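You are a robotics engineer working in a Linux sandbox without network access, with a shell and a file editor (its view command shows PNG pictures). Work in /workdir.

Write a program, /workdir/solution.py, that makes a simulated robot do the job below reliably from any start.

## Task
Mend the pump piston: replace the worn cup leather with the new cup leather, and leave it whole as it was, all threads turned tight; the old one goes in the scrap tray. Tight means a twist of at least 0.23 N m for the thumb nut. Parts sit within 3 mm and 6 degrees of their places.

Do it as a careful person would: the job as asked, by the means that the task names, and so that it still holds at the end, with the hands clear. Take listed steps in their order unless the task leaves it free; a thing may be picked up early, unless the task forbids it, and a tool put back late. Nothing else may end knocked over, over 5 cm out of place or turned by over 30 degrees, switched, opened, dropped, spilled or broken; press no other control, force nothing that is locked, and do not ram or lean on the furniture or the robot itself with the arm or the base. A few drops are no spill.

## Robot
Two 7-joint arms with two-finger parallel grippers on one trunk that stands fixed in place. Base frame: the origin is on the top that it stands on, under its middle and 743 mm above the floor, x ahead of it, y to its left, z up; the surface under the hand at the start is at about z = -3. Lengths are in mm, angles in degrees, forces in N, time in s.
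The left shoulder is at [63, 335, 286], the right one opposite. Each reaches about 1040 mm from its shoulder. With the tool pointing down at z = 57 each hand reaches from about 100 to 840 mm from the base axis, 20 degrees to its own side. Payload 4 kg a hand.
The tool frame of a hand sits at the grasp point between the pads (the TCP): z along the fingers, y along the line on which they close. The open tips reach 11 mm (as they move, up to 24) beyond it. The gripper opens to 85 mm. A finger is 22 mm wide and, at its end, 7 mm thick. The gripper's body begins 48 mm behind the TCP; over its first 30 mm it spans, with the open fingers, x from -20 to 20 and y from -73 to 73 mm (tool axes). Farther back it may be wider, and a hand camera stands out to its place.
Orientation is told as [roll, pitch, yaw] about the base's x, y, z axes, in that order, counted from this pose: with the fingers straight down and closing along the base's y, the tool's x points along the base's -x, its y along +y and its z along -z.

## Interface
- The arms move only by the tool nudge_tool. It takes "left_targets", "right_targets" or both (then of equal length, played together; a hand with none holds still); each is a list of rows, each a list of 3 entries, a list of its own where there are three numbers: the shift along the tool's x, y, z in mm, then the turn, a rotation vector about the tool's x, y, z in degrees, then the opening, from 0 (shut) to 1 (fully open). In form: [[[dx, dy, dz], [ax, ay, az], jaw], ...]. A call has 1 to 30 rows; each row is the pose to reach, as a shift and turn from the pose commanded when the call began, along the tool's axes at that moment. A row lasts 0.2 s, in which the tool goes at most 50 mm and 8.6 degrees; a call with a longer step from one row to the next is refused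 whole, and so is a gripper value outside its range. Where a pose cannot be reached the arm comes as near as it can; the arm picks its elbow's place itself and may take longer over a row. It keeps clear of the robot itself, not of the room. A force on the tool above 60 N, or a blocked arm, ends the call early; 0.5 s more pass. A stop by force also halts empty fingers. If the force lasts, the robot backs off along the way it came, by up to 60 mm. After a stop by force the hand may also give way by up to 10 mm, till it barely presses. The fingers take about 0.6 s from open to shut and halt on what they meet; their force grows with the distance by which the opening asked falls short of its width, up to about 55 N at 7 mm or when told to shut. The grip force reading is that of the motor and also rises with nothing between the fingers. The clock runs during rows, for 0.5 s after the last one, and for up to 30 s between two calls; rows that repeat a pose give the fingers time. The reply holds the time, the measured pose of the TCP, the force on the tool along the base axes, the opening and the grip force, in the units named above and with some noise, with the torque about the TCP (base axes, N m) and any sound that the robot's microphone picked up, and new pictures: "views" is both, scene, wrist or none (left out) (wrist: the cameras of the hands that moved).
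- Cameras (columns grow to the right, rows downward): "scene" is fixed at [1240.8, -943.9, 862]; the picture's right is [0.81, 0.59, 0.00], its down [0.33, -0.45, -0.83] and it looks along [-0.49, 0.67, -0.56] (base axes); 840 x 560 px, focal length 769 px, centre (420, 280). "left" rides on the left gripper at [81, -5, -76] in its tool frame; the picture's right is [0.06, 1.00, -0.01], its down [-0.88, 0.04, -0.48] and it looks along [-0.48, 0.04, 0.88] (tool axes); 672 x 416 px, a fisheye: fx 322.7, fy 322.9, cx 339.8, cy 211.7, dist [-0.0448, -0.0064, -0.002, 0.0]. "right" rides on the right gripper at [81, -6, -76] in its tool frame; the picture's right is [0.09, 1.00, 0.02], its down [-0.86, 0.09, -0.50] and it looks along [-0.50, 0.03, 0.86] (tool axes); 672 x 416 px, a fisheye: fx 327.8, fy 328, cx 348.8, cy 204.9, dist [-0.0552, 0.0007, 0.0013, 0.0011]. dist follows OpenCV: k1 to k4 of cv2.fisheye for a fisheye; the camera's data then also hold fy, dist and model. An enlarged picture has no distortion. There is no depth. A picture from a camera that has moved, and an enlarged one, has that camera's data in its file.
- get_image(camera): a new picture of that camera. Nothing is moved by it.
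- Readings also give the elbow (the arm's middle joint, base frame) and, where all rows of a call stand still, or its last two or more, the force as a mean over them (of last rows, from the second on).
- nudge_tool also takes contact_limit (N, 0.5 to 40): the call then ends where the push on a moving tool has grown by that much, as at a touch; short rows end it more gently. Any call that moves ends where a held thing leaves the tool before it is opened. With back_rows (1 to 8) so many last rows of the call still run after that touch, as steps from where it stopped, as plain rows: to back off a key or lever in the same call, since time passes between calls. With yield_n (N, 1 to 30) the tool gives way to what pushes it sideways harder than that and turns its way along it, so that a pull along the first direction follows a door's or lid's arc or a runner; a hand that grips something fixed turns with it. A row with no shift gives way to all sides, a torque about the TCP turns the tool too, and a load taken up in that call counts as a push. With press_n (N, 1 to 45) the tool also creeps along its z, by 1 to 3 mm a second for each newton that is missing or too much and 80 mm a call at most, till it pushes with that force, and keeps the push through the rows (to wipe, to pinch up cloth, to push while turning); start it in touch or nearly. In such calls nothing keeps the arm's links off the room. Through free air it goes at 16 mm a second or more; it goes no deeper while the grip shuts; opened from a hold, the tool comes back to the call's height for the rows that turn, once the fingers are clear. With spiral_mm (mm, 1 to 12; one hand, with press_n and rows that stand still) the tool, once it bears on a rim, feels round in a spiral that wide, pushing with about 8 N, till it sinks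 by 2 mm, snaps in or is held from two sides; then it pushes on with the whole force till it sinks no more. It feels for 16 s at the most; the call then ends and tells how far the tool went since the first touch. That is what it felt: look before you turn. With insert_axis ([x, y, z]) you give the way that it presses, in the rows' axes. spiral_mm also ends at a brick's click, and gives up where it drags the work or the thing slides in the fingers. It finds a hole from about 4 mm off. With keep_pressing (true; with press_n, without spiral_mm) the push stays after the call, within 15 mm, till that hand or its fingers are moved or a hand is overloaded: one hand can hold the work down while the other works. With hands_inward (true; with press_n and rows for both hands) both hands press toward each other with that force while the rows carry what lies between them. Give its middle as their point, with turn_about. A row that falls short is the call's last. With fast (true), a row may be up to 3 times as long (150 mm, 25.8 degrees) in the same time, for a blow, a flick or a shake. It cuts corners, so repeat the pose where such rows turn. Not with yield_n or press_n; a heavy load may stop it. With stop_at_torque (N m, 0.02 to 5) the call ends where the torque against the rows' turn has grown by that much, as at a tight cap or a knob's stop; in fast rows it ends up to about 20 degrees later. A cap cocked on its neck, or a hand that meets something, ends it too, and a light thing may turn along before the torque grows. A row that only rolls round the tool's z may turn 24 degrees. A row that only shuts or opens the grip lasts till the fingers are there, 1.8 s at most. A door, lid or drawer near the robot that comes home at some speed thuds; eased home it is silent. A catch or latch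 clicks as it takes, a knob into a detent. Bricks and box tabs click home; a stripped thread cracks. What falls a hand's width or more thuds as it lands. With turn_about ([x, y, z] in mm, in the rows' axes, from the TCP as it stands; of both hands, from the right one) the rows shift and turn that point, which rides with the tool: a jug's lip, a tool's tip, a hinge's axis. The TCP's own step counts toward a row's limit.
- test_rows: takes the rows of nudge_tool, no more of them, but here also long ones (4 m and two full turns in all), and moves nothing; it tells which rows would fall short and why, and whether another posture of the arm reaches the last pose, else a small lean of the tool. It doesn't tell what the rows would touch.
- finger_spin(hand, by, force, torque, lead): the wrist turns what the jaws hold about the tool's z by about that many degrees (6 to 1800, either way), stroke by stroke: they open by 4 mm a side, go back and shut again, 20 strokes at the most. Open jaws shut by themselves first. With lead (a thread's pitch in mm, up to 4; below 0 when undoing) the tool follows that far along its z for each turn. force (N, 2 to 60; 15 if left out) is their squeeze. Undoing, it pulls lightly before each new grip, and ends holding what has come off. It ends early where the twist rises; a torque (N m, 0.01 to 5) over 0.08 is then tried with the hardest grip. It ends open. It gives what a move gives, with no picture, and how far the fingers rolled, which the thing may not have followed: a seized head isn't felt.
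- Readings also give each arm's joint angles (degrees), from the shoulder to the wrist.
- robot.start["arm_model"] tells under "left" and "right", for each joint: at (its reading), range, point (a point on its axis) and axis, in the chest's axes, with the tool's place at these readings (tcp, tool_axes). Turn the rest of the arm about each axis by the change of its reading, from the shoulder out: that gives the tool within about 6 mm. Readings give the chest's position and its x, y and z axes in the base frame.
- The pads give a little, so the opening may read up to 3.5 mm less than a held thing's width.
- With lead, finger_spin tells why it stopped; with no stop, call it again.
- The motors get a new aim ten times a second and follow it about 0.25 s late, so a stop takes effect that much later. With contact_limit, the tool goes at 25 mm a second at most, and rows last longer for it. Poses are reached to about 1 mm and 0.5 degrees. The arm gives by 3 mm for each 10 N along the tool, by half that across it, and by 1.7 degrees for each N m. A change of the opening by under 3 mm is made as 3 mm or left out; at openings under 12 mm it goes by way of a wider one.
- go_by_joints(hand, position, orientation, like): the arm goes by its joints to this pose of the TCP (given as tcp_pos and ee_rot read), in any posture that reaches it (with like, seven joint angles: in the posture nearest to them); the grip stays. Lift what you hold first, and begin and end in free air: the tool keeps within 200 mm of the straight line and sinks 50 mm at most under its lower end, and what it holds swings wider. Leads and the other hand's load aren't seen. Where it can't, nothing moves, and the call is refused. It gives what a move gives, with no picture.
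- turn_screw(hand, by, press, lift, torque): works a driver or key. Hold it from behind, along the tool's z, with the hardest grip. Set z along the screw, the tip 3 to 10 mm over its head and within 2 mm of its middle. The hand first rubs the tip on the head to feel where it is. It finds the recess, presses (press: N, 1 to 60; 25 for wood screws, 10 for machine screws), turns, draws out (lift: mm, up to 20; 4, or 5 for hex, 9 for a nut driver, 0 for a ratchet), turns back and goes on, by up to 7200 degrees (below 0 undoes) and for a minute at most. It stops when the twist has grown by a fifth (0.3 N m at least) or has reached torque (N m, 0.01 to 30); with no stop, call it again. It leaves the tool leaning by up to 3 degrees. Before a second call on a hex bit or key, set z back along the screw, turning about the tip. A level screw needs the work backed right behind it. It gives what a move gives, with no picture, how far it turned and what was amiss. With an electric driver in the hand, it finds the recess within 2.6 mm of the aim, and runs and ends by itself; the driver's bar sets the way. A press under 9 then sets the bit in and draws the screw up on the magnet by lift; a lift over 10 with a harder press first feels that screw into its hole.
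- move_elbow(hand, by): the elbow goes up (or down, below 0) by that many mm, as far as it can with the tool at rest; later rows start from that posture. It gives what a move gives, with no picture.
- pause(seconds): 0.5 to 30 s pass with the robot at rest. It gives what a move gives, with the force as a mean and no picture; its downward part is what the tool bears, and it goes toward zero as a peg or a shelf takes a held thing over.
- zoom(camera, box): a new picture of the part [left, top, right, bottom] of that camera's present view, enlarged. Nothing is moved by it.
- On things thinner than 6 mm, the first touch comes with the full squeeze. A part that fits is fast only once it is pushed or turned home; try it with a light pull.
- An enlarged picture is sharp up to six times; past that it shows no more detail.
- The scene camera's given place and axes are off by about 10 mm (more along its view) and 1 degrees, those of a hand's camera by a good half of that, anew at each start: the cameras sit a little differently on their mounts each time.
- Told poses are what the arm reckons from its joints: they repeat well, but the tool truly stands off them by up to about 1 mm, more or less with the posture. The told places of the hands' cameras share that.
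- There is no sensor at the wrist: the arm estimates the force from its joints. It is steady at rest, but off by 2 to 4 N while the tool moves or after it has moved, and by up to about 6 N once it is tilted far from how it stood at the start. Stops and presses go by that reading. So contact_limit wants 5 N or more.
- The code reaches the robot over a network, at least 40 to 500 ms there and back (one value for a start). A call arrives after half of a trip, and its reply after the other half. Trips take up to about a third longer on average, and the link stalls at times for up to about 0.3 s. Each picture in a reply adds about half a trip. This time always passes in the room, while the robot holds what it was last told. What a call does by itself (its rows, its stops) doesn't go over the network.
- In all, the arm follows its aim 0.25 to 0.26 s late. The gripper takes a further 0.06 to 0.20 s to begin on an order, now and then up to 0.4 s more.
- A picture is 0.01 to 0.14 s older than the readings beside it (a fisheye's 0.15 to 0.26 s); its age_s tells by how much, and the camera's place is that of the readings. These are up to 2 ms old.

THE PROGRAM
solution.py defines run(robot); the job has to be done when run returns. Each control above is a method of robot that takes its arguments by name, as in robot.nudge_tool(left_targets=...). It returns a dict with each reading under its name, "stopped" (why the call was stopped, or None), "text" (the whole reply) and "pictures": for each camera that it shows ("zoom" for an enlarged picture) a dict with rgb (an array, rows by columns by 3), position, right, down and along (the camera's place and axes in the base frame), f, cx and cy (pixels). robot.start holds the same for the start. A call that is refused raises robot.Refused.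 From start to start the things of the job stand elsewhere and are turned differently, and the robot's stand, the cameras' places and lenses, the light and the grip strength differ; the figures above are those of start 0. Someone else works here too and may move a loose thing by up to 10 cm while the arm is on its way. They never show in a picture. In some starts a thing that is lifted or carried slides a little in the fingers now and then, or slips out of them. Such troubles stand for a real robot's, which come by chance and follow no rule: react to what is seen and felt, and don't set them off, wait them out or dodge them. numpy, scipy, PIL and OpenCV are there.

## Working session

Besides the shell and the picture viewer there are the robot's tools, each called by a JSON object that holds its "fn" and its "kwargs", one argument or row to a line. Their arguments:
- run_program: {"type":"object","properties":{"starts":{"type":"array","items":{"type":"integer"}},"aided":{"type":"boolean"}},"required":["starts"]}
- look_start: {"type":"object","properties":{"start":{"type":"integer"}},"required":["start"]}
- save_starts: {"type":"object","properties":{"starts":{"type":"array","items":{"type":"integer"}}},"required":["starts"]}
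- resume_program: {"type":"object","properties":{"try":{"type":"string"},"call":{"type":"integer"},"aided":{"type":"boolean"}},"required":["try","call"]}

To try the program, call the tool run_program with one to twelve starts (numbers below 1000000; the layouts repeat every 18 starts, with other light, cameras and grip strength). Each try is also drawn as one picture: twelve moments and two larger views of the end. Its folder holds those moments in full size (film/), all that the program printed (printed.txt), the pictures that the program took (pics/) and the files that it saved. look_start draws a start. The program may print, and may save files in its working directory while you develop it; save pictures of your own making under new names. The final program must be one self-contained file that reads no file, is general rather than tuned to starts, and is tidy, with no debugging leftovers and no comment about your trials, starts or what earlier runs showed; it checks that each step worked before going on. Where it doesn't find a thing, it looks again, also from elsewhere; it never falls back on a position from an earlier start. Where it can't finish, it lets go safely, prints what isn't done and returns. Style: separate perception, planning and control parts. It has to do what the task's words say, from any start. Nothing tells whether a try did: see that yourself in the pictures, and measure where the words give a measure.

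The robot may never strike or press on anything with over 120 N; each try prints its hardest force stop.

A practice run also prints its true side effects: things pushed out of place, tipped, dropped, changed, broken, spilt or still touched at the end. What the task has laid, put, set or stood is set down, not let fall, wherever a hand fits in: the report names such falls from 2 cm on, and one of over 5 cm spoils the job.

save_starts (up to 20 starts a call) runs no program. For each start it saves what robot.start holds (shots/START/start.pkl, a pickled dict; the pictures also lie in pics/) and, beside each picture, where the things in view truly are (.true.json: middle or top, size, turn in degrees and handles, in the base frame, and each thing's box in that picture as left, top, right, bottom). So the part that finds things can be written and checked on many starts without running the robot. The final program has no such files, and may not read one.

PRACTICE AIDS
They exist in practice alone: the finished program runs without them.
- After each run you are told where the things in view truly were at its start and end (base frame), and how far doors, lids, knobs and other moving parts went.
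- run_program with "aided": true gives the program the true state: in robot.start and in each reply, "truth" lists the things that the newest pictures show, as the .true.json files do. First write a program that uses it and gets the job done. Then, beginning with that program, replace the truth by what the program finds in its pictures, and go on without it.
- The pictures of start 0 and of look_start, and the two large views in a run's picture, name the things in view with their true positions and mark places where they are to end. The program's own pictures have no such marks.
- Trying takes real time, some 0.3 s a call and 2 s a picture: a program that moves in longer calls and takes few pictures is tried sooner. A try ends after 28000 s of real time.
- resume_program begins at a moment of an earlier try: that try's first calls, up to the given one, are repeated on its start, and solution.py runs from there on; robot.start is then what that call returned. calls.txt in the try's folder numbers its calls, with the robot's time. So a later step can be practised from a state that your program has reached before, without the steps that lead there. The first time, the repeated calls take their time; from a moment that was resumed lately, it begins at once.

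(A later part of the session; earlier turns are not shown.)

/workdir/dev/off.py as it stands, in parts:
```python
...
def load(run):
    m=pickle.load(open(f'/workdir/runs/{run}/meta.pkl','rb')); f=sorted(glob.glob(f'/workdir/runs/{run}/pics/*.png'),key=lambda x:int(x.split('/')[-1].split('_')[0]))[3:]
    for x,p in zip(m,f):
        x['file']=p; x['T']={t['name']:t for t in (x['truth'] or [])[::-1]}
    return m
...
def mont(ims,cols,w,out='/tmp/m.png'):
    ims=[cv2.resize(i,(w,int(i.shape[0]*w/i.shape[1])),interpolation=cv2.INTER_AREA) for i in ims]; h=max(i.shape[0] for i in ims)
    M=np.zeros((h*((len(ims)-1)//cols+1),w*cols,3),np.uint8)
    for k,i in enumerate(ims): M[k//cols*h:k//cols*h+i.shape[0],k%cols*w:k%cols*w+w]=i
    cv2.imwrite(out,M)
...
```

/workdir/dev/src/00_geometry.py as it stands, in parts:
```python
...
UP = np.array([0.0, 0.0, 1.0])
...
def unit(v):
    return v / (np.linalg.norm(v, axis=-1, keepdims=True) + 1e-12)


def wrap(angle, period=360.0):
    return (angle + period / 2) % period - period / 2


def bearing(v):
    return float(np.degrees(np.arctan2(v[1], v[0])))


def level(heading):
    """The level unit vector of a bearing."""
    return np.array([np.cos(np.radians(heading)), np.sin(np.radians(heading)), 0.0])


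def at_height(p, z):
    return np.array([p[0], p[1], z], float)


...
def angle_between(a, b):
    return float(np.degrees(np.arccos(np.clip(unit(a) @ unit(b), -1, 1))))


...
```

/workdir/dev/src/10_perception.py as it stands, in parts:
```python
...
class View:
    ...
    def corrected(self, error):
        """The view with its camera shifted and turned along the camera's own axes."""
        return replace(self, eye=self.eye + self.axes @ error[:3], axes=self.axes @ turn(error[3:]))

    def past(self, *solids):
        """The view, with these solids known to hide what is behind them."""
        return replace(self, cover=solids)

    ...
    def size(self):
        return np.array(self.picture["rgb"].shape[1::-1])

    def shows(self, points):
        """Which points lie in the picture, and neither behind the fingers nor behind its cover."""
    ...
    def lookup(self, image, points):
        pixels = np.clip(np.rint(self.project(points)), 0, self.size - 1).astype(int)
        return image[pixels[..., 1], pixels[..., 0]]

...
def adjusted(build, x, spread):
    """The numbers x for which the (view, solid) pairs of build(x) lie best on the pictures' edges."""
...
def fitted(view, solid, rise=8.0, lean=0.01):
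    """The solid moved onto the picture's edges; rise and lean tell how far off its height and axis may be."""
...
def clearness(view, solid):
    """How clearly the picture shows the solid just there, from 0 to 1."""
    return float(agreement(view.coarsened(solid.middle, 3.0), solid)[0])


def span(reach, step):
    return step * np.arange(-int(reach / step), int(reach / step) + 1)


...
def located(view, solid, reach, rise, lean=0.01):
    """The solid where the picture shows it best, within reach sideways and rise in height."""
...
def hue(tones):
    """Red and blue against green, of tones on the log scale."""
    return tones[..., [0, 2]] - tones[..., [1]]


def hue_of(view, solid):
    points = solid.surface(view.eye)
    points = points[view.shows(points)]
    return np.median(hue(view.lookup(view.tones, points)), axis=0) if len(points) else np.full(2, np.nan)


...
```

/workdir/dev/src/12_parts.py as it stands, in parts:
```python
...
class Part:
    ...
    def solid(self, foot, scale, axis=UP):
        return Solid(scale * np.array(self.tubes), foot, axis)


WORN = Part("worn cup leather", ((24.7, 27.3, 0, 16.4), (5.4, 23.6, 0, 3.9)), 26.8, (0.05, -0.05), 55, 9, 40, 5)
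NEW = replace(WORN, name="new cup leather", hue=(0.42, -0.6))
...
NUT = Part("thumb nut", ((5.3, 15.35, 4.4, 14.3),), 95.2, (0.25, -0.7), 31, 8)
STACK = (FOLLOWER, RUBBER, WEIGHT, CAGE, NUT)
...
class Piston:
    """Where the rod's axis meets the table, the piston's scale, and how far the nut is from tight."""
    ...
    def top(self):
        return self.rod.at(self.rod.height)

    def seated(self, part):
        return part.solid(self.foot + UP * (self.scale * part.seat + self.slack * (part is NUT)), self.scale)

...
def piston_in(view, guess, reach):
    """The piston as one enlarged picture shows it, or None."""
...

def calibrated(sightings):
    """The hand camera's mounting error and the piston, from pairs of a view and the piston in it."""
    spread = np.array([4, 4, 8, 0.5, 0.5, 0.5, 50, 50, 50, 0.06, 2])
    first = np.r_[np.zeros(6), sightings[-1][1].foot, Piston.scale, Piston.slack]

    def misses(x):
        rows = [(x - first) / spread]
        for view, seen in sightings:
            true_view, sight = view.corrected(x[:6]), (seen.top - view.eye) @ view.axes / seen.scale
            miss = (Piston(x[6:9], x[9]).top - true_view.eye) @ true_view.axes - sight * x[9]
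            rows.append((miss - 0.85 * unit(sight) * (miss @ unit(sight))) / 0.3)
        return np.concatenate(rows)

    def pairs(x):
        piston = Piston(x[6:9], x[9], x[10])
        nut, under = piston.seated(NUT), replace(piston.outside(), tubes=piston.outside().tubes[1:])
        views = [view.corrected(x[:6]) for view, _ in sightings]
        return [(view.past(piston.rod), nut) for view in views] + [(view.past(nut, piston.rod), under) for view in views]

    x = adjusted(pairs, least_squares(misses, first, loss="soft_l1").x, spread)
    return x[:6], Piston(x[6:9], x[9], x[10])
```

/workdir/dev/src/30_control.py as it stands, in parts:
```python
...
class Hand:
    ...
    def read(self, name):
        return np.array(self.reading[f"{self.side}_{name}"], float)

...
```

View /tmp/m.png

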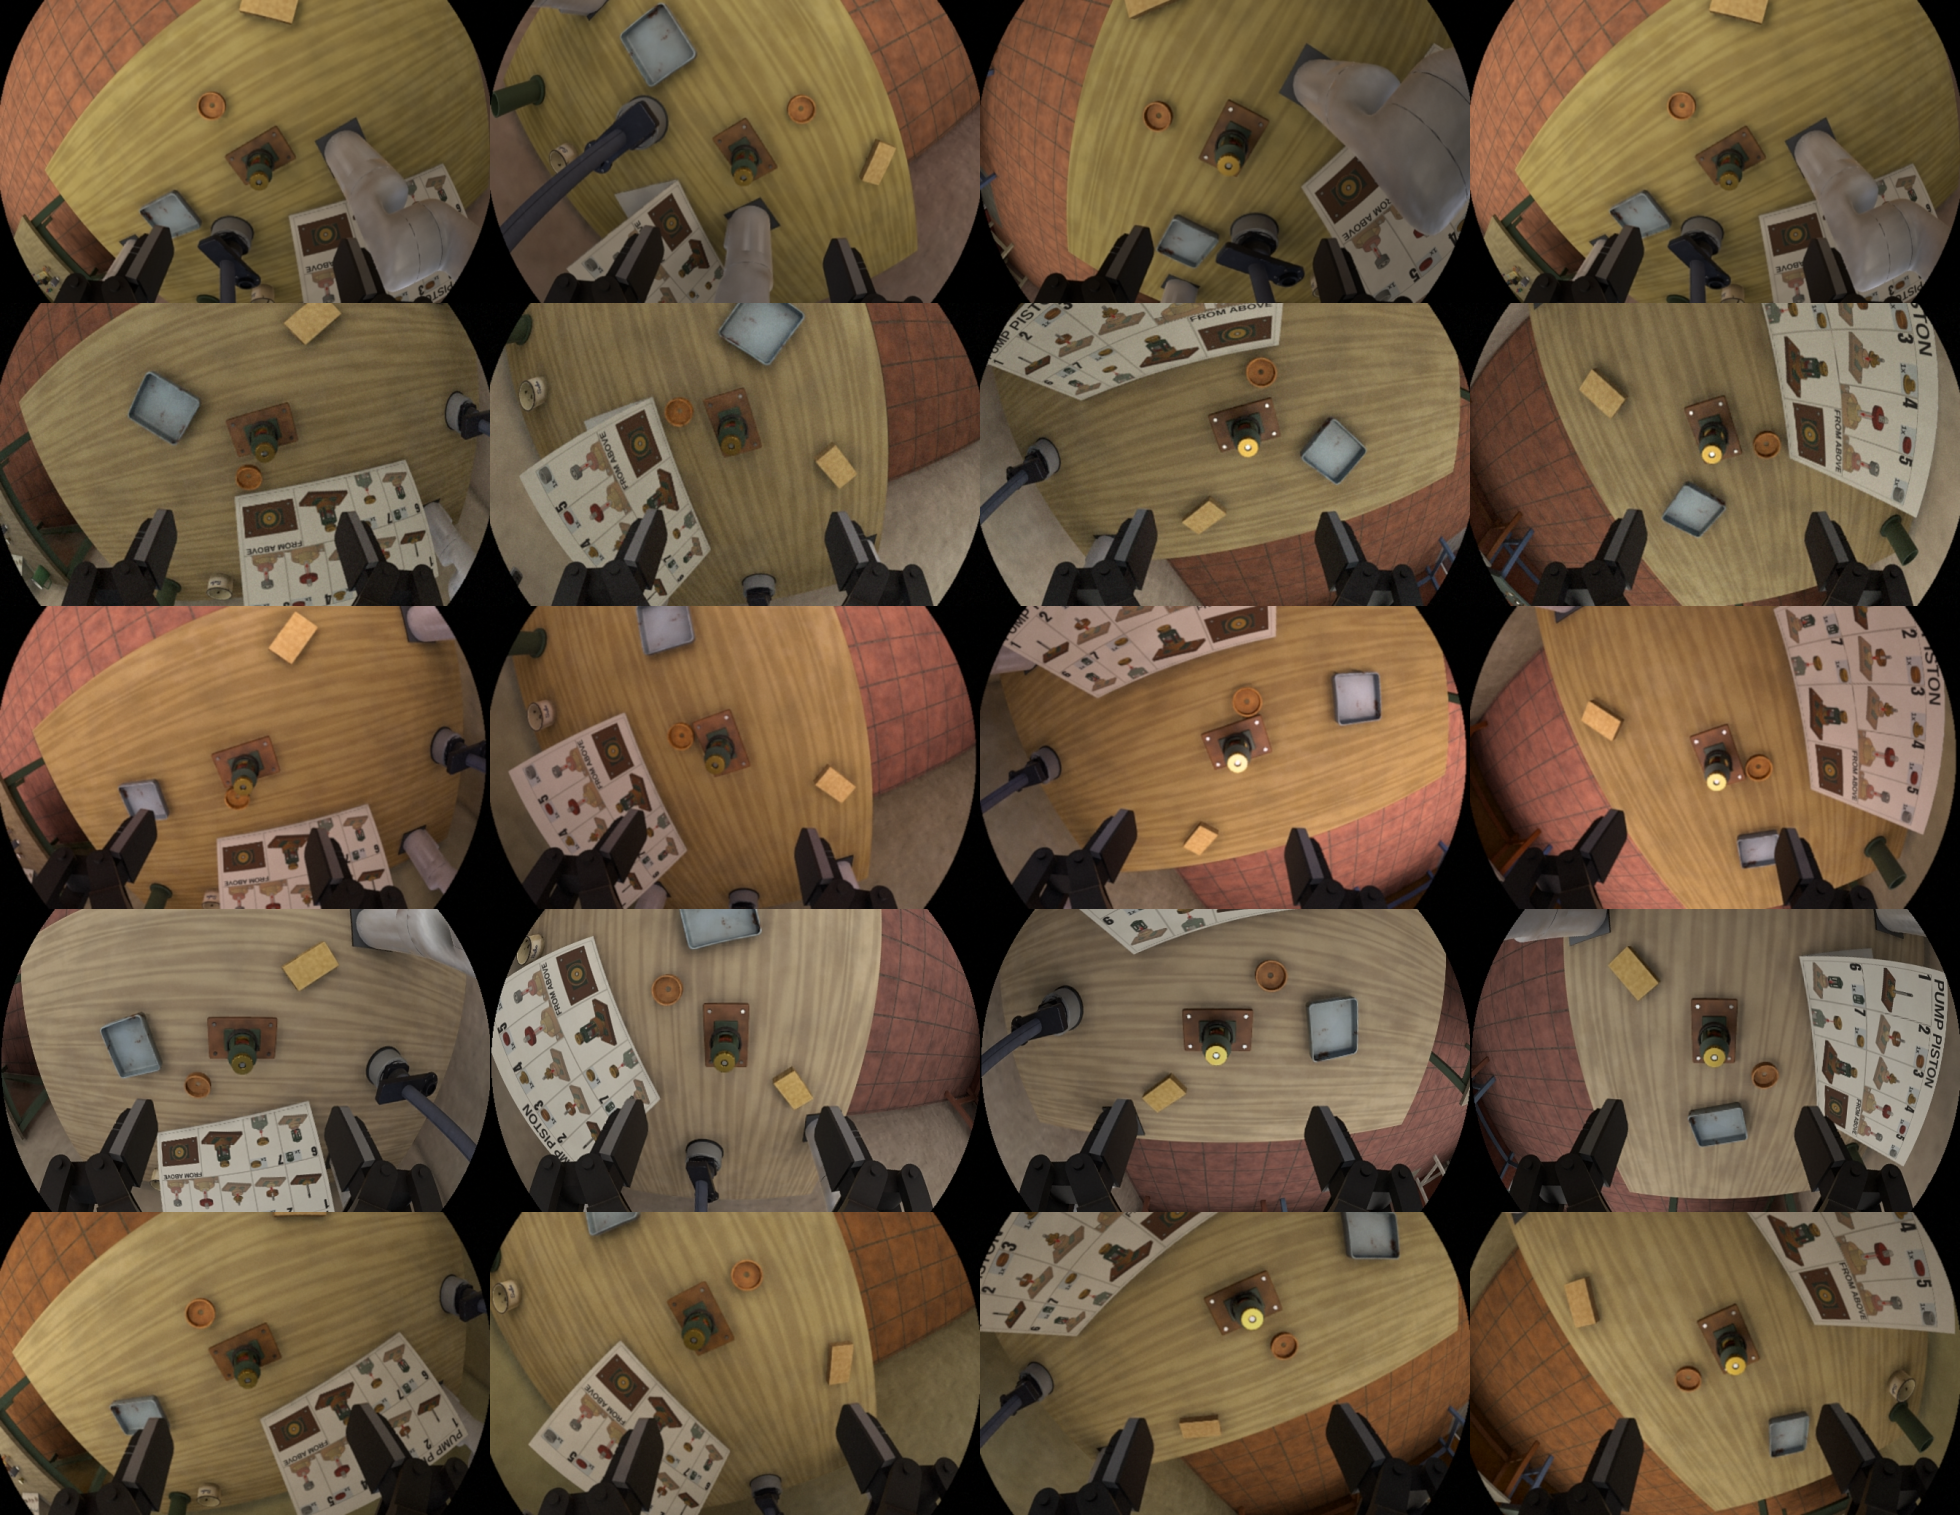

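```bash
cd /workdir && cat > dev/src/14_table.py <<'E'
def level_grid(centre, reach, step):
    """Points on the level of a centre, as rows by columns by 3."""
    x, y = np.meshgrid(span(reach, step), span(reach, step))
    return centre + np.dstack([x, y, 0 * x])


def round_about(view, piston):
    """Points on the table round the piston that a view shows."""
    points = np.array([piston.foot + radius * level(angle) for radius in range(100, 300, 10) for angle in range(0, 360, 4)])
    return points[view.shows(points)]


def hue_off_table(view, piston):
    """Per pixel, how its hue differs from the table's."""
    hues = hue(cv2.GaussianBlur(view.tones, (0, 0), 1.0))
    return hues - np.median(view.lookup(hues, round_about(view, piston)), axis=0)


def bare_table(view, piston):
    """The pixels of a wide view that show the bare table top."""
    steep = np.linalg.norm(ndimage.gaussian_gradient_magnitude(view.tones, 0.7, axes=(0, 1)), axis=2) > 0.085
    alike = np.linalg.norm(hue_off_table(view, piston) / [0.06, 0.13], axis=2) < 1
    patches, _ = ndimage.label(ndimage.binary_opening(alike & ~steep, iterations=3))
    counts = np.bincount(view.lookup(patches, round_about(view, piston)))
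    large = np.flatnonzero(counts[1:] > 0.08 * counts.sum()) + 1
    return ndimage.binary_dilation(np.isin(patches, large))


def height_map(views, piston, step=10.0):
    """A grid on the table, and the height under which no view has seen the table past each place."""
    grid = level_grid(piston.foot, 520, step)
    heights = np.full(grid.shape[:2], TALLEST)
    for view in views:
        bare = np.pad(bare_table(view, piston)[1:-1, 1:-1], 1)
        for z in np.arange(0, TALLEST, step):
            heights[view.lookup(bare, grid + z * UP) & (heights > z)] = z
    return grid, heights


E
sed -i 's/^def level_grid/TALLEST = 300.0  # taken for the height of whatever no view has seen past\n\n\ndef level_grid/' dev/src/14_table.py
python - <<'E'
p='/workdir/dev/src/12_parts.py'; s=open(p).read()
s=s.replace('def calibrated(sightings):','def calibrated(sightings, finely=True):').replace('(miss @ unit(sight))) / 0.3)','(miss @ unit(sight))) / (0.003 * np.linalg.norm(sight)))')
s=s.replace('''    x = adjusted(pairs, least_squares(misses, first, loss="soft_l1").x, spread)
''','''    x = least_squares(misses, first).x
    if finely:
        x = adjusted(pairs, x, spread)
''')
open(p,'w').write(s)
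E
cat > dev/t6.py <<'E'
exec(open('/workdir/dev/off.py').read())
out={}
for run in ['018_start13','018_start15']+['019_start%d'%k for k in (2,3,6,7,12)]:
    m=load(run); T={}
    for x in m[::-1]: T.update(x['T'])
    true=at_height(T['thumb nut']['centre'],T['new cup leather']['foot_top_z'][0]); sight=[]
    for x in m:
        if x['kind']=='zoom': v=view(x); sight.append((v,piston_in(v,Piston(at_height(true,-4)),20)))
    e0,p0=calibrated(sight[:-4],False); e1,p1=calibrated(sight,False); e,p=calibrated(sight); out[run]=(e,p.foot,p.scale,p.slack)
    print(run,p0.foot-true,round(p0.top[2]-p.top[2],1),p1.foot-true,p.foot-true,round(p.scale,3),[ (fitted(v.corrected(e).past(p.rod),p.seated(NUT),0.01).foot-p.seated(NUT).foot)[:2].round(1).tolist() for v,_ in sight[-4:]])
pickle.dump(out,open('/workdir/dev/cal2.pkl','wb'))
E
python dev/t6.py
cat > dev/t7.py <<'E'
exec(open('/workdir/dev/off.py').read())
ims=[]
for run,(e,*p) in pickle.load(open('/workdir/dev/cal2.pkl','rb')).items():
    p=Piston(*p); V=[view(x).corrected(e) for x in load(run) if x['tag'] in('survey','glance') and x['kind']!='zoom']
    for v in (V+V)[:4]:
        im=v.picture['rgb'][...,::-1].copy(); im[bare_table(v,p),0]=200; ims.append(im)
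    t0=time.time(); g,h=height_map(V,p); im=cv2.applyColorMap(np.uint8(h[::-1]*.85),cv2.COLORMAP_JET); im=cv2.resize(im[20:84],None,fx=6.4,fy=6.4,interpolation=cv2.INTER_NEAREST); ims.append(im)
print(time.time()-t0)
mont(ims,5,390)
E
python dev/t7.py
```

```text
018_start13 [ 0.39  0.08 11.14] 11.1 [1.21 0.29 1.7 ] [0.98 0.27 0.58] 0.984 [[-0.2, 0.0], [-0.1, 0.2], [0.2, 0.2], [-0.0, -0.2]]
018_start15 [ 0.95 -1.49  1.14] -0.2 [ 0.45 -0.95  2.25] [ 0.62 -0.97  1.45] 0.984 [[-0.2, 0.2], [-0.4, 0.0], [-0.3, 0.2], [-0.2, -0.1]]
019_start2 [-0.63 -0.19  3.72] 2.8 [-0.18 -0.43  3.52] [-0.33 -0.4   0.1 ] 1.054 [[0.0, -0.1], [0.1, -0.1], [-0.1, -0.1], [0.3, 0.0]]
019_start3 [-0.17 -0.17 -1.21] -2.4 [-0.22  0.18  0.69] [-0.13  0.01  0.57] 1.092 [[-0.4, 0.4], [0.1, 0.2], [-0.1, 0.0], [-0.0, 0.1]]
019_start6 [0.31 0.6  6.05] 3.3 [ 0.51 -0.14  1.36] [ 0.55 -0.12 -0.71] 1.104 [[-0.1, -0.1], [0.1, -0.2], [-0.2, 0.1], [0.1, -0.0]]
019_start7 [-0.27 -0.38 -0.74] -2.6 [0.11 0.31 3.41] [0.15 0.26 0.48] 1.106 [[-0.4, 0.3], [0.3, 0.2], [-0.2, -0.1], [0.1, 0.0]]
019_start12 [-0.23  1.08 -2.63] -1.5 [-0.25  0.37  0.31] [-0.26  0.13 -0.06] 1.045 [[0.3, 0.1], [0.1, 0.1], [-0.0, 0.2], [-0.0, 0.4]]
0.39077281951904297
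```

View /tmp/m.png

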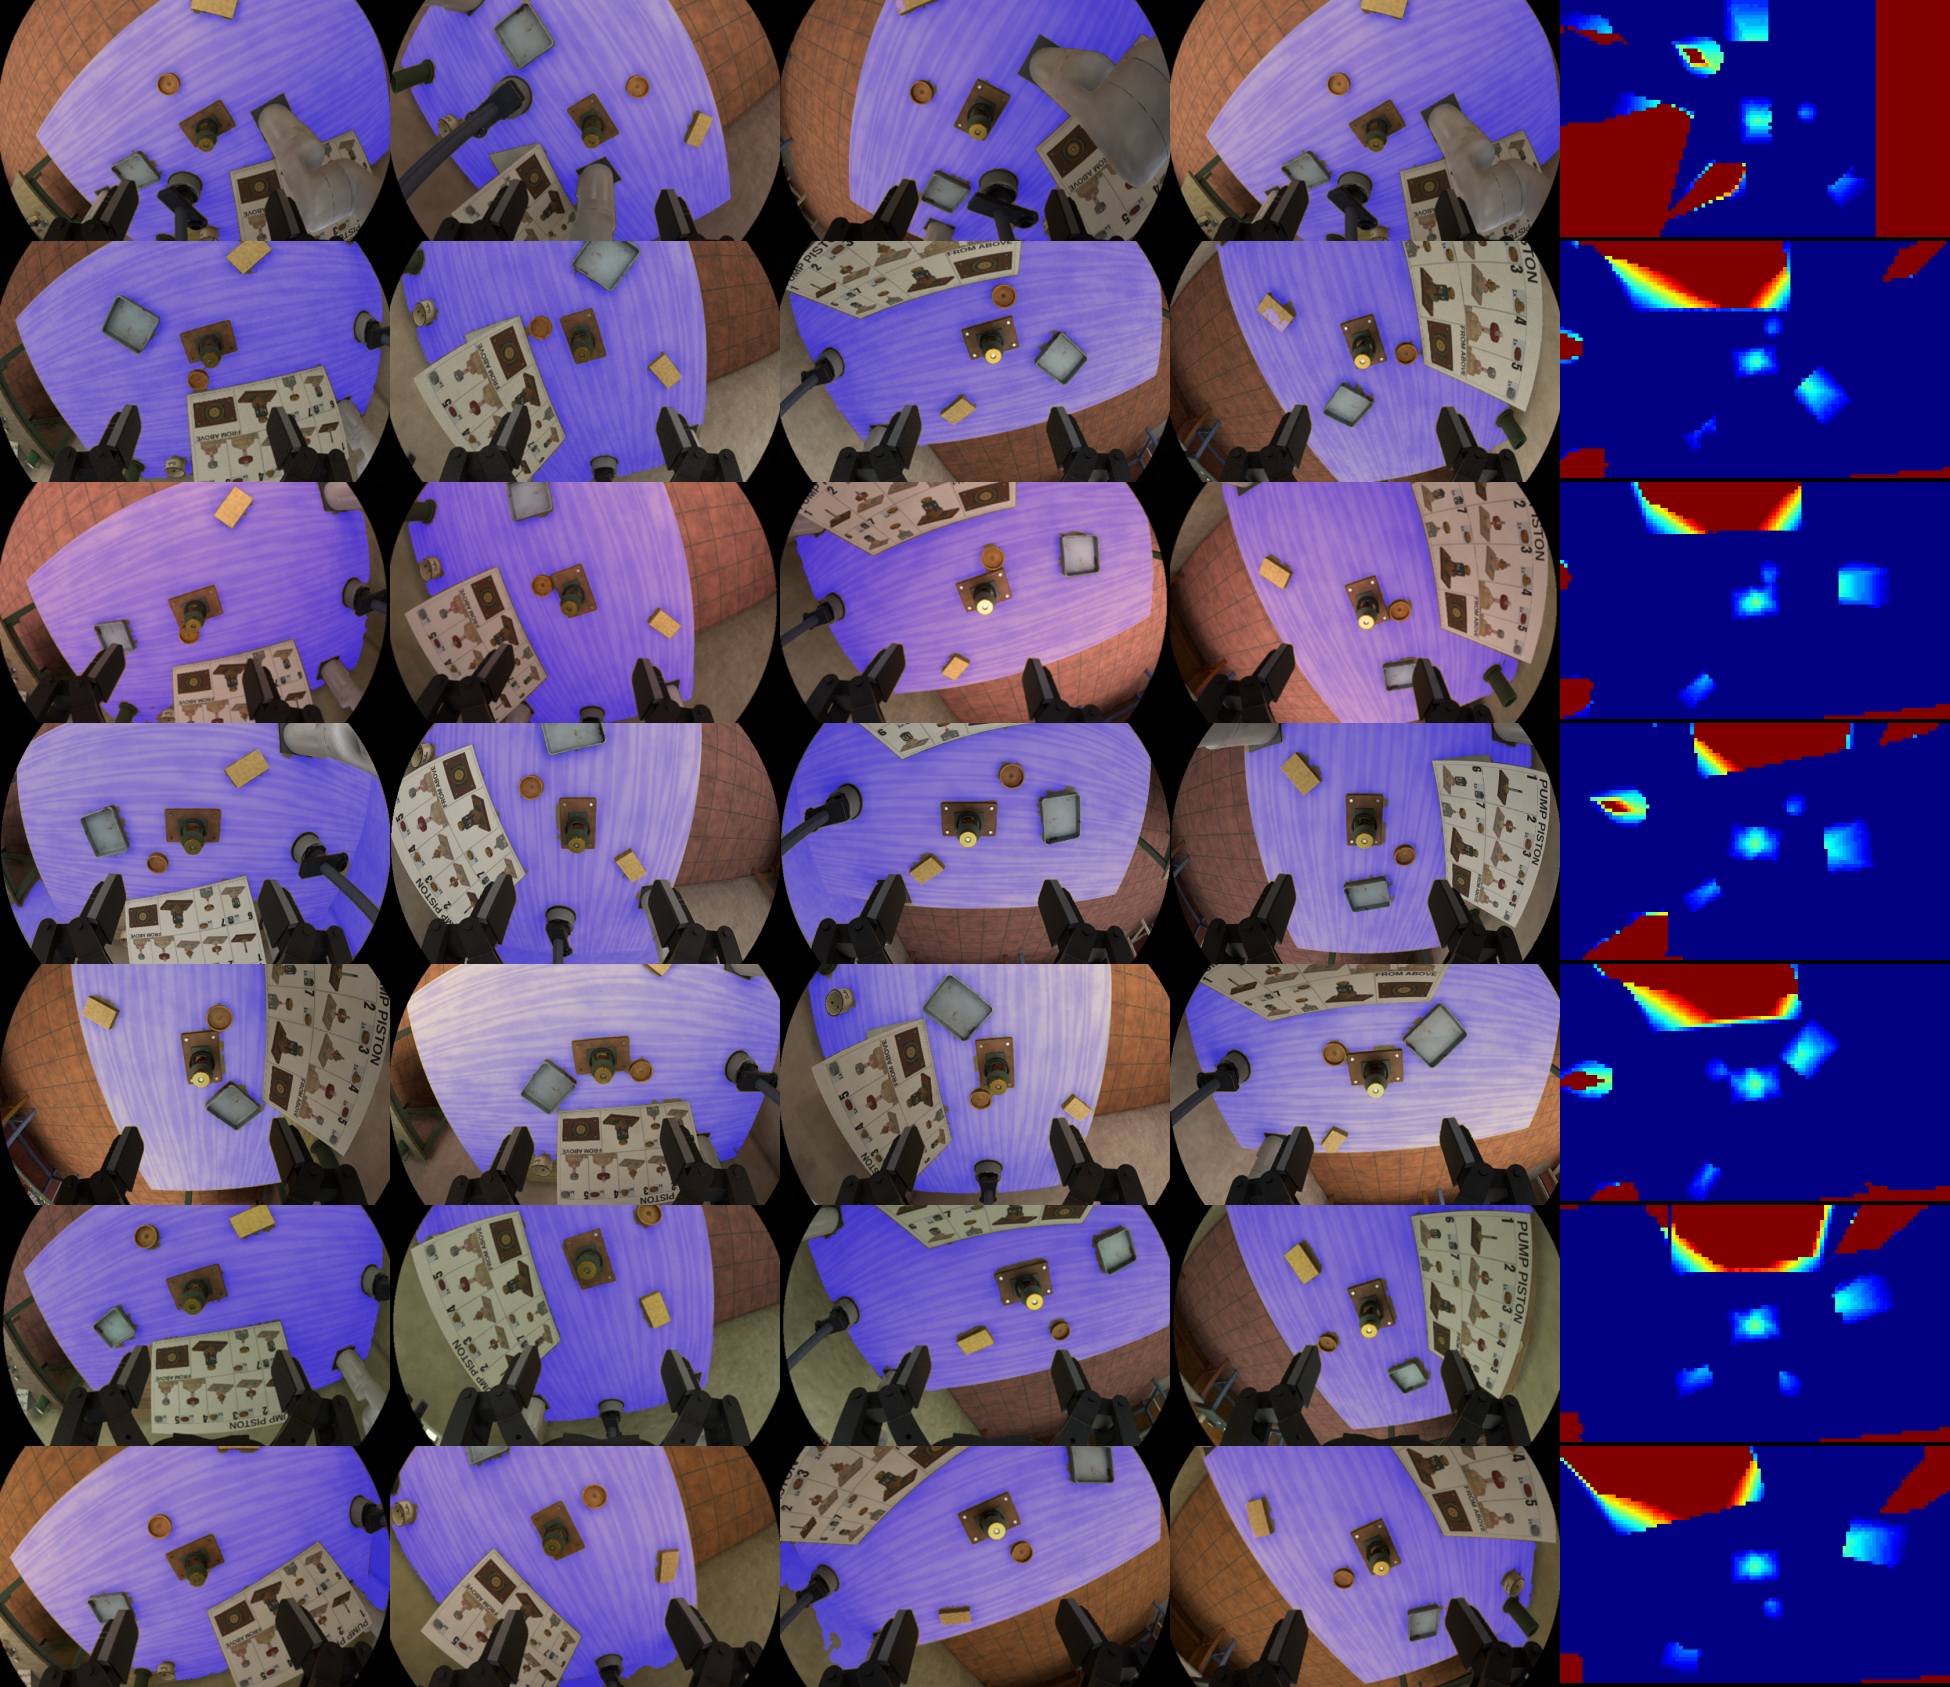

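```bash
cd /workdir && cat >> dev/src/14_table.py <<'E'
@dataclass(frozen=True, eq=False)
class Tray:
    """The middle of the scrap tray's floor, its outer length and width, and its length's bearing."""
    FLOOR, RIM = 4.0, 26.0
    p: np.ndarray
    size: np.ndarray
    heading: float

    def inset(self, points):
        """How far inside the tray's outline the points lie."""
        local = (points - self.p) @ np.column_stack([level(self.heading), level(self.heading + 90)])
        return (self.size / 2 - np.abs(local)).min(-1)


def tray_in(view, piston):
    """The tray as a blue-grey oblong that a wide view shows whole, or None."""
    grid = level_grid(piston.foot, 520, 2.0)
    blue = hue_off_table(view, piston) @ [-1, 1]
    foot, rim = (view.lookup(blue, grid + z * UP) for z in (0, Tray.RIM))
    found = []
    for least in np.arange(0.1, 0.8, 0.08):
        mask = ndimage.binary_fill_holes(foot > least) & ndimage.binary_fill_holes(rim > least)
        mask = cv2.morphologyEx(np.uint8(mask), cv2.MORPH_OPEN, cv2.getStructuringElement(cv2.MORPH_ELLIPSE, (9, 9)))
        for contour in cv2.findContours(mask, cv2.RETR_EXTERNAL, cv2.CHAIN_APPROX_NONE)[0]:
            middle, sides, heading = cv2.minAreaRect(contour)
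            tray = Tray(grid[0, 0] + at_height(np.multiply(middle, 2), Tray.FLOOR), np.multiply(sides, 2), heading)
            if 80 < tray.size.min() < 130 and 100 < tray.size.max() < 165:
                full, inset = cv2.contourArea(contour) / np.prod(sides), tray.inset(grid)
                shade = np.median(foot[inset > 0])
                if full > 0.86 and shade > 0.22 and view.shows(grid[inset > -4] + Tray.RIM * UP).all():
                    found.append((shade + full - abs(least / shade - 0.3), tray))
    return max(found, key=lambda one: one[0], default=(0, None))[1]


E
cat > dev/t8.py <<'E'
exec(open('/workdir/dev/off.py').read())
for run,(e,*p) in pickle.load(open('/workdir/dev/cal2.pkl','rb')).items():
    m=load(run); T={}
    for x in m: 
        for t in x['truth']:
            if t['name']=='scrap tray' and 'top' in t: T=t
    p=Piston(*p); V=[view(x).corrected(e) for x in m if x['tag'] in('survey','glance') and x['kind']!='zoom']
    print(run,T.get('size'),end=' ')
    for v in V:
        t0=time.time(); t=tray_in(v,p); print(t and ((t.p-T['top'])[:2].round().tolist(),np.sort(t.size).round().tolist(),round(wrap(t.heading-T['yaw'],90))),end=' ')
    print(round(time.time()-t0,1))
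E
python dev/t8.py
cat > dev/t9.py <<'E'
exec(open('/workdir/dev/off.py').read())
cal=pickle.load(open('/tmp/cal.pkl','rb')); P={p.name:p for p in (WORN,NEW,*STACK)}
for run in ['016_start8','016_start4','016_start9']:
  c=cal[run,'right']; pis=Piston(c[6:9],c[9],0)
  for x in load(run):
    w,_,n=x['tag'].partition(' ')
    if x['kind']!='zoom' or x['cam']!='right' or n not in P: continue
    v=view(x).corrected(c[:6])
    if w in('stack','built'):
        v=v.past(pis.rod); out=[]
        for q in P.values():
            f=fitted(v,pis.seated(q),1.0); out.append('%s %.2f'%(q.name.split()[-1][:4],clearness(v,f))+(' %s %s'%((f.foot-pis.seated(q).foot).round(1),hue_of(v,f)) if q.name==n else ''))
        print(run[4:],x['tag'],'|',', '.join(out[1:] if 'worn' not in n else out))
    elif w in('parked','table','over','off') and run=='016_start8':
        t=x['T'][n]; s=P[n].solid(at_height(t['centre'],t['foot_top_z'][0]),c[9]); f=located(v,s,5,6,lean=4)
        print('   ',x['tag'],(f.foot-s.foot).round(1),round(angle_between(f.axis,UP),1),t['tilt'],round(clearness(v,f),2),hue_of(v,f))
E
python dev/t9.py
```

```text
018_start13 [125.0, 103.0] None None None 0.3
018_start15 [112.0, 97.0] ([2.0, -2.0], [106.0, 124.0], 0) None ([1.0, 1.0], [111.0, 121.0], 0) ([-0.0, -1.0], [107.0, 120.0], 0) ([2.0, 0.0], [108.0, 122.0], 1) 0.3
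019_start2 [111.0, 99.0] None None ([0.0, -1.0], [115.0, 122.0], 0) None None 0.1
019_start3 [121.0, 104.0] ([4.0, -1.0], [113.0, 135.0], -1) None ([2.0, -2.0], [115.0, 135.0], -1) ([4.0, -2.0], [112.0, 137.0], 0) None 0.1
019_start6 [124.0, 98.0] ([1.0, 1.0], [106.0, 133.0], 0) ([3.0, 2.0], [110.0, 133.0], 0) ([1.0, 2.0], [110.0, 137.0], 1) ([-0.0, 2.0], [106.0, 137.0], 0) ([2.0, 3.0], [108.0, 134.0], 0) 0.2
019_start7 [121.0, 92.0] ([2.0, 1.0], [105.0, 127.0], -1) None ([1.0, 2.0], [102.0, 128.0], 0) ([-0.0, 1.0], [107.0, 132.0], 0) None 0.1
019_start12 [130.0, 97.0] None None None ([3.0, -2.0], [110.0, 138.0], 0) None 0.1
    off thumb nut [1.5 1.2 0.5] 1.4 0 0.77 [ 0.3  -0.75]
    parked thumb nut [0.8 1.1 0.6] 0.4 0 0.78 [ 0.23 -0.62]
start8 stack valve cage | leat 0.47, foll 0.31, rubb 0.15, weig 0.06, cage 0.78 [0.6 0.1 0.5] [-0.15 -0.17], nut 0.11
    off valve cage [-0.   0.8  0. ] 0.1 0 0.67 [-0.14 -0.17]
    parked valve cage [0.8 1.  0.7] 0.1 0 0.76 [-0.14 -0.18]
start8 stack valve weight | leat 0.71, foll 0.44, rubb 0.69, weig 0.89 [0.5 0.  0.9] [ 0.26 -0.05], cage 0.26, nut -0.08
    off valve weight [0.5 0.4 0.1] 0.8 0 0.65 [ 0.03 -0.07]
    parked valve weight [0.6 0.9 0.3] 0.3 0 0.85 [ 0.09 -0.13]
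start8 stack valve rubber | leat 0.75, foll 0.45, rubb 0.87 [ 0.6 -0.4  0.5] [ 0.72 -0.06], weig 0.16, cage 0.20, nut -0.01
    off valve rubber [-0.  -0.1 -0.7] 0.7 0 0.81 [ 0.74 -0.08]
    parked valve rubber [ 0.5  0.8 -0.2] 0.5 0 0.93 [ 0.74 -0.08]
start8 stack brass follower | leat 0.82, foll 0.75 [0.2 0.1 0.5] [ 0.21 -0.74], rubb 0.13, weig 0.02, cage 0.16, nut -0.02
start8 stack worn cup leather | leat 0.74 [-0.7 -0.2  0.7] [ 0.03 -0.02], leat 0.74, foll 0.33, rubb 0.40, weig 0.27, cage 0.46, nut 0.53
    off worn cup leather [-0.5  0.6 -1.7] 4.1 1 0.61 [ 0.02 -0.01]
    table new cup leather [-0.2  0.5 -0. ] 1.2 0 0.87 [ 0.34 -0.44]
    over new cup leather [ 0.6  0.7 -1. ] 1.7 0 0.78 [ 0.32 -0.42]
start8 built new cup leather | leat 0.82 [0.1 0.3 0.6] [ 0.34 -0.45], foll 0.51, rubb 0.44, weig 0.29, cage 0.47, nut 0.60
    table brass follower [-0.   0.9 -0.7] 0.4 0 0.84 [ 0.26 -0.85]
    over brass follower [-0.5  0.5 -1.4] 1.2 0 0.83 [ 0.26 -0.88]
start8 built brass follower | leat 0.89, foll 0.74 [0.9 0.1 0.1] [ 0.23 -0.78], rubb 0.19, weig -0.11, cage 0.14, nut -0.00
    table valve rubber [ 0.5  0.8 -0.4] 0.5 0 0.93 [ 0.75 -0.07]
    over valve rubber [-3.2 -0.9 -4. ] 3.4 0 0.81 [ 0.74 -0.08]
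start8 built valve rubber | leat 0.79, foll 0.44, rubb 0.86 [ 0.9 -0.2  0.3] [ 0.72 -0.06], weig 0.20, cage 0.19, nut 0.02
    table valve weight [0.6 0.9 0.1] 0.4 0 0.84 [ 0.1  -0.13]
    over valve weight [ 0.1  0.3 -0.3] 0.8 0 0.67 [ 0.03 -0.07]
start8 built valve weight | leat 0.74, foll 0.45, rubb 0.67, weig 0.92 [1.  0.1 0.8] [ 0.23 -0.05], cage 0.24, nut -0.04
    table valve cage [ 0.5  0.9 -0. ] 0.1 0 0.75 [-0.16 -0.18]
    over valve cage [-0.   0.6 -0.5] 0.1 0 0.69 [-0.13 -0.17]
start8 built valve cage | leat 0.51, foll 0.34, rubb 0.14, weig 0.05, cage 0.81 [0.6 0.  0.4] [-0.14 -0.18], nut 0.10
    table thumb nut [0.6 1.1 0.3] 0.4 0 0.84 [ 0.25 -0.65]
    over thumb nut [1.7 1.3 0.9] 2.1 1 0.76 [ 0.28 -0.74]
start8 built thumb nut | leat 0.51, foll 0.28, rubb 0.22, weig 0.16, cage 0.57, nut 0.83 [ 0.4 -0.2  0.7] [ 0.17 -0.56]
start4 stack valve cage | leat 0.45, foll 0.29, rubb 0.15, weig 0.07, cage 0.73 [-0.2  0.1  0.3] [-0.1  -0.13], nut 0.11
start4 stack valve weight | leat 0.68, foll 0.43, rubb 0.70, weig 0.91 [ 0.3 -0.1  0.7] [ 0.24 -0.04], cage 0.25, nut -0.14
start4 stack valve rubber | leat 0.73, foll 0.45, rubb 0.81 [0.  0.2 0.9] [ 0.89 -0.27], weig 0.12, cage 0.19, nut -0.02
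start4 stack brass follower | leat 0.80, foll 0.76 [0.4 0.2 0.5] [ 0.31 -0.87], rubb 0.14, weig -0.09, cage 0.16, nut -0.01
start9 stack valve cage | leat 0.47, foll 0.31, rubb 0.12, weig 0.07, cage 0.79 [-0.1  0.1  0. ] [-0.07 -0.18], nut 0.10
start9 stack valve weight | leat 0.72, foll 0.51, rubb 0.70, weig 0.89 [0.1 0.4 0.6] [ 0.37 -0.23], cage 0.31, nut -0.04
start9 stack valve rubber | leat 0.78, foll 0.47, rubb 0.82 [ 0.5 -0.3  0.7] [ 0.79 -0.3 ], weig 0.15, cage 0.27, nut -0.06
start9 stack brass follower | leat 0.86, foll 0.85 [0.3 0.6 1.4] [ 0.29 -0.84], rubb 0.25, weig 0.07, cage 0.19, nut -0.11
```

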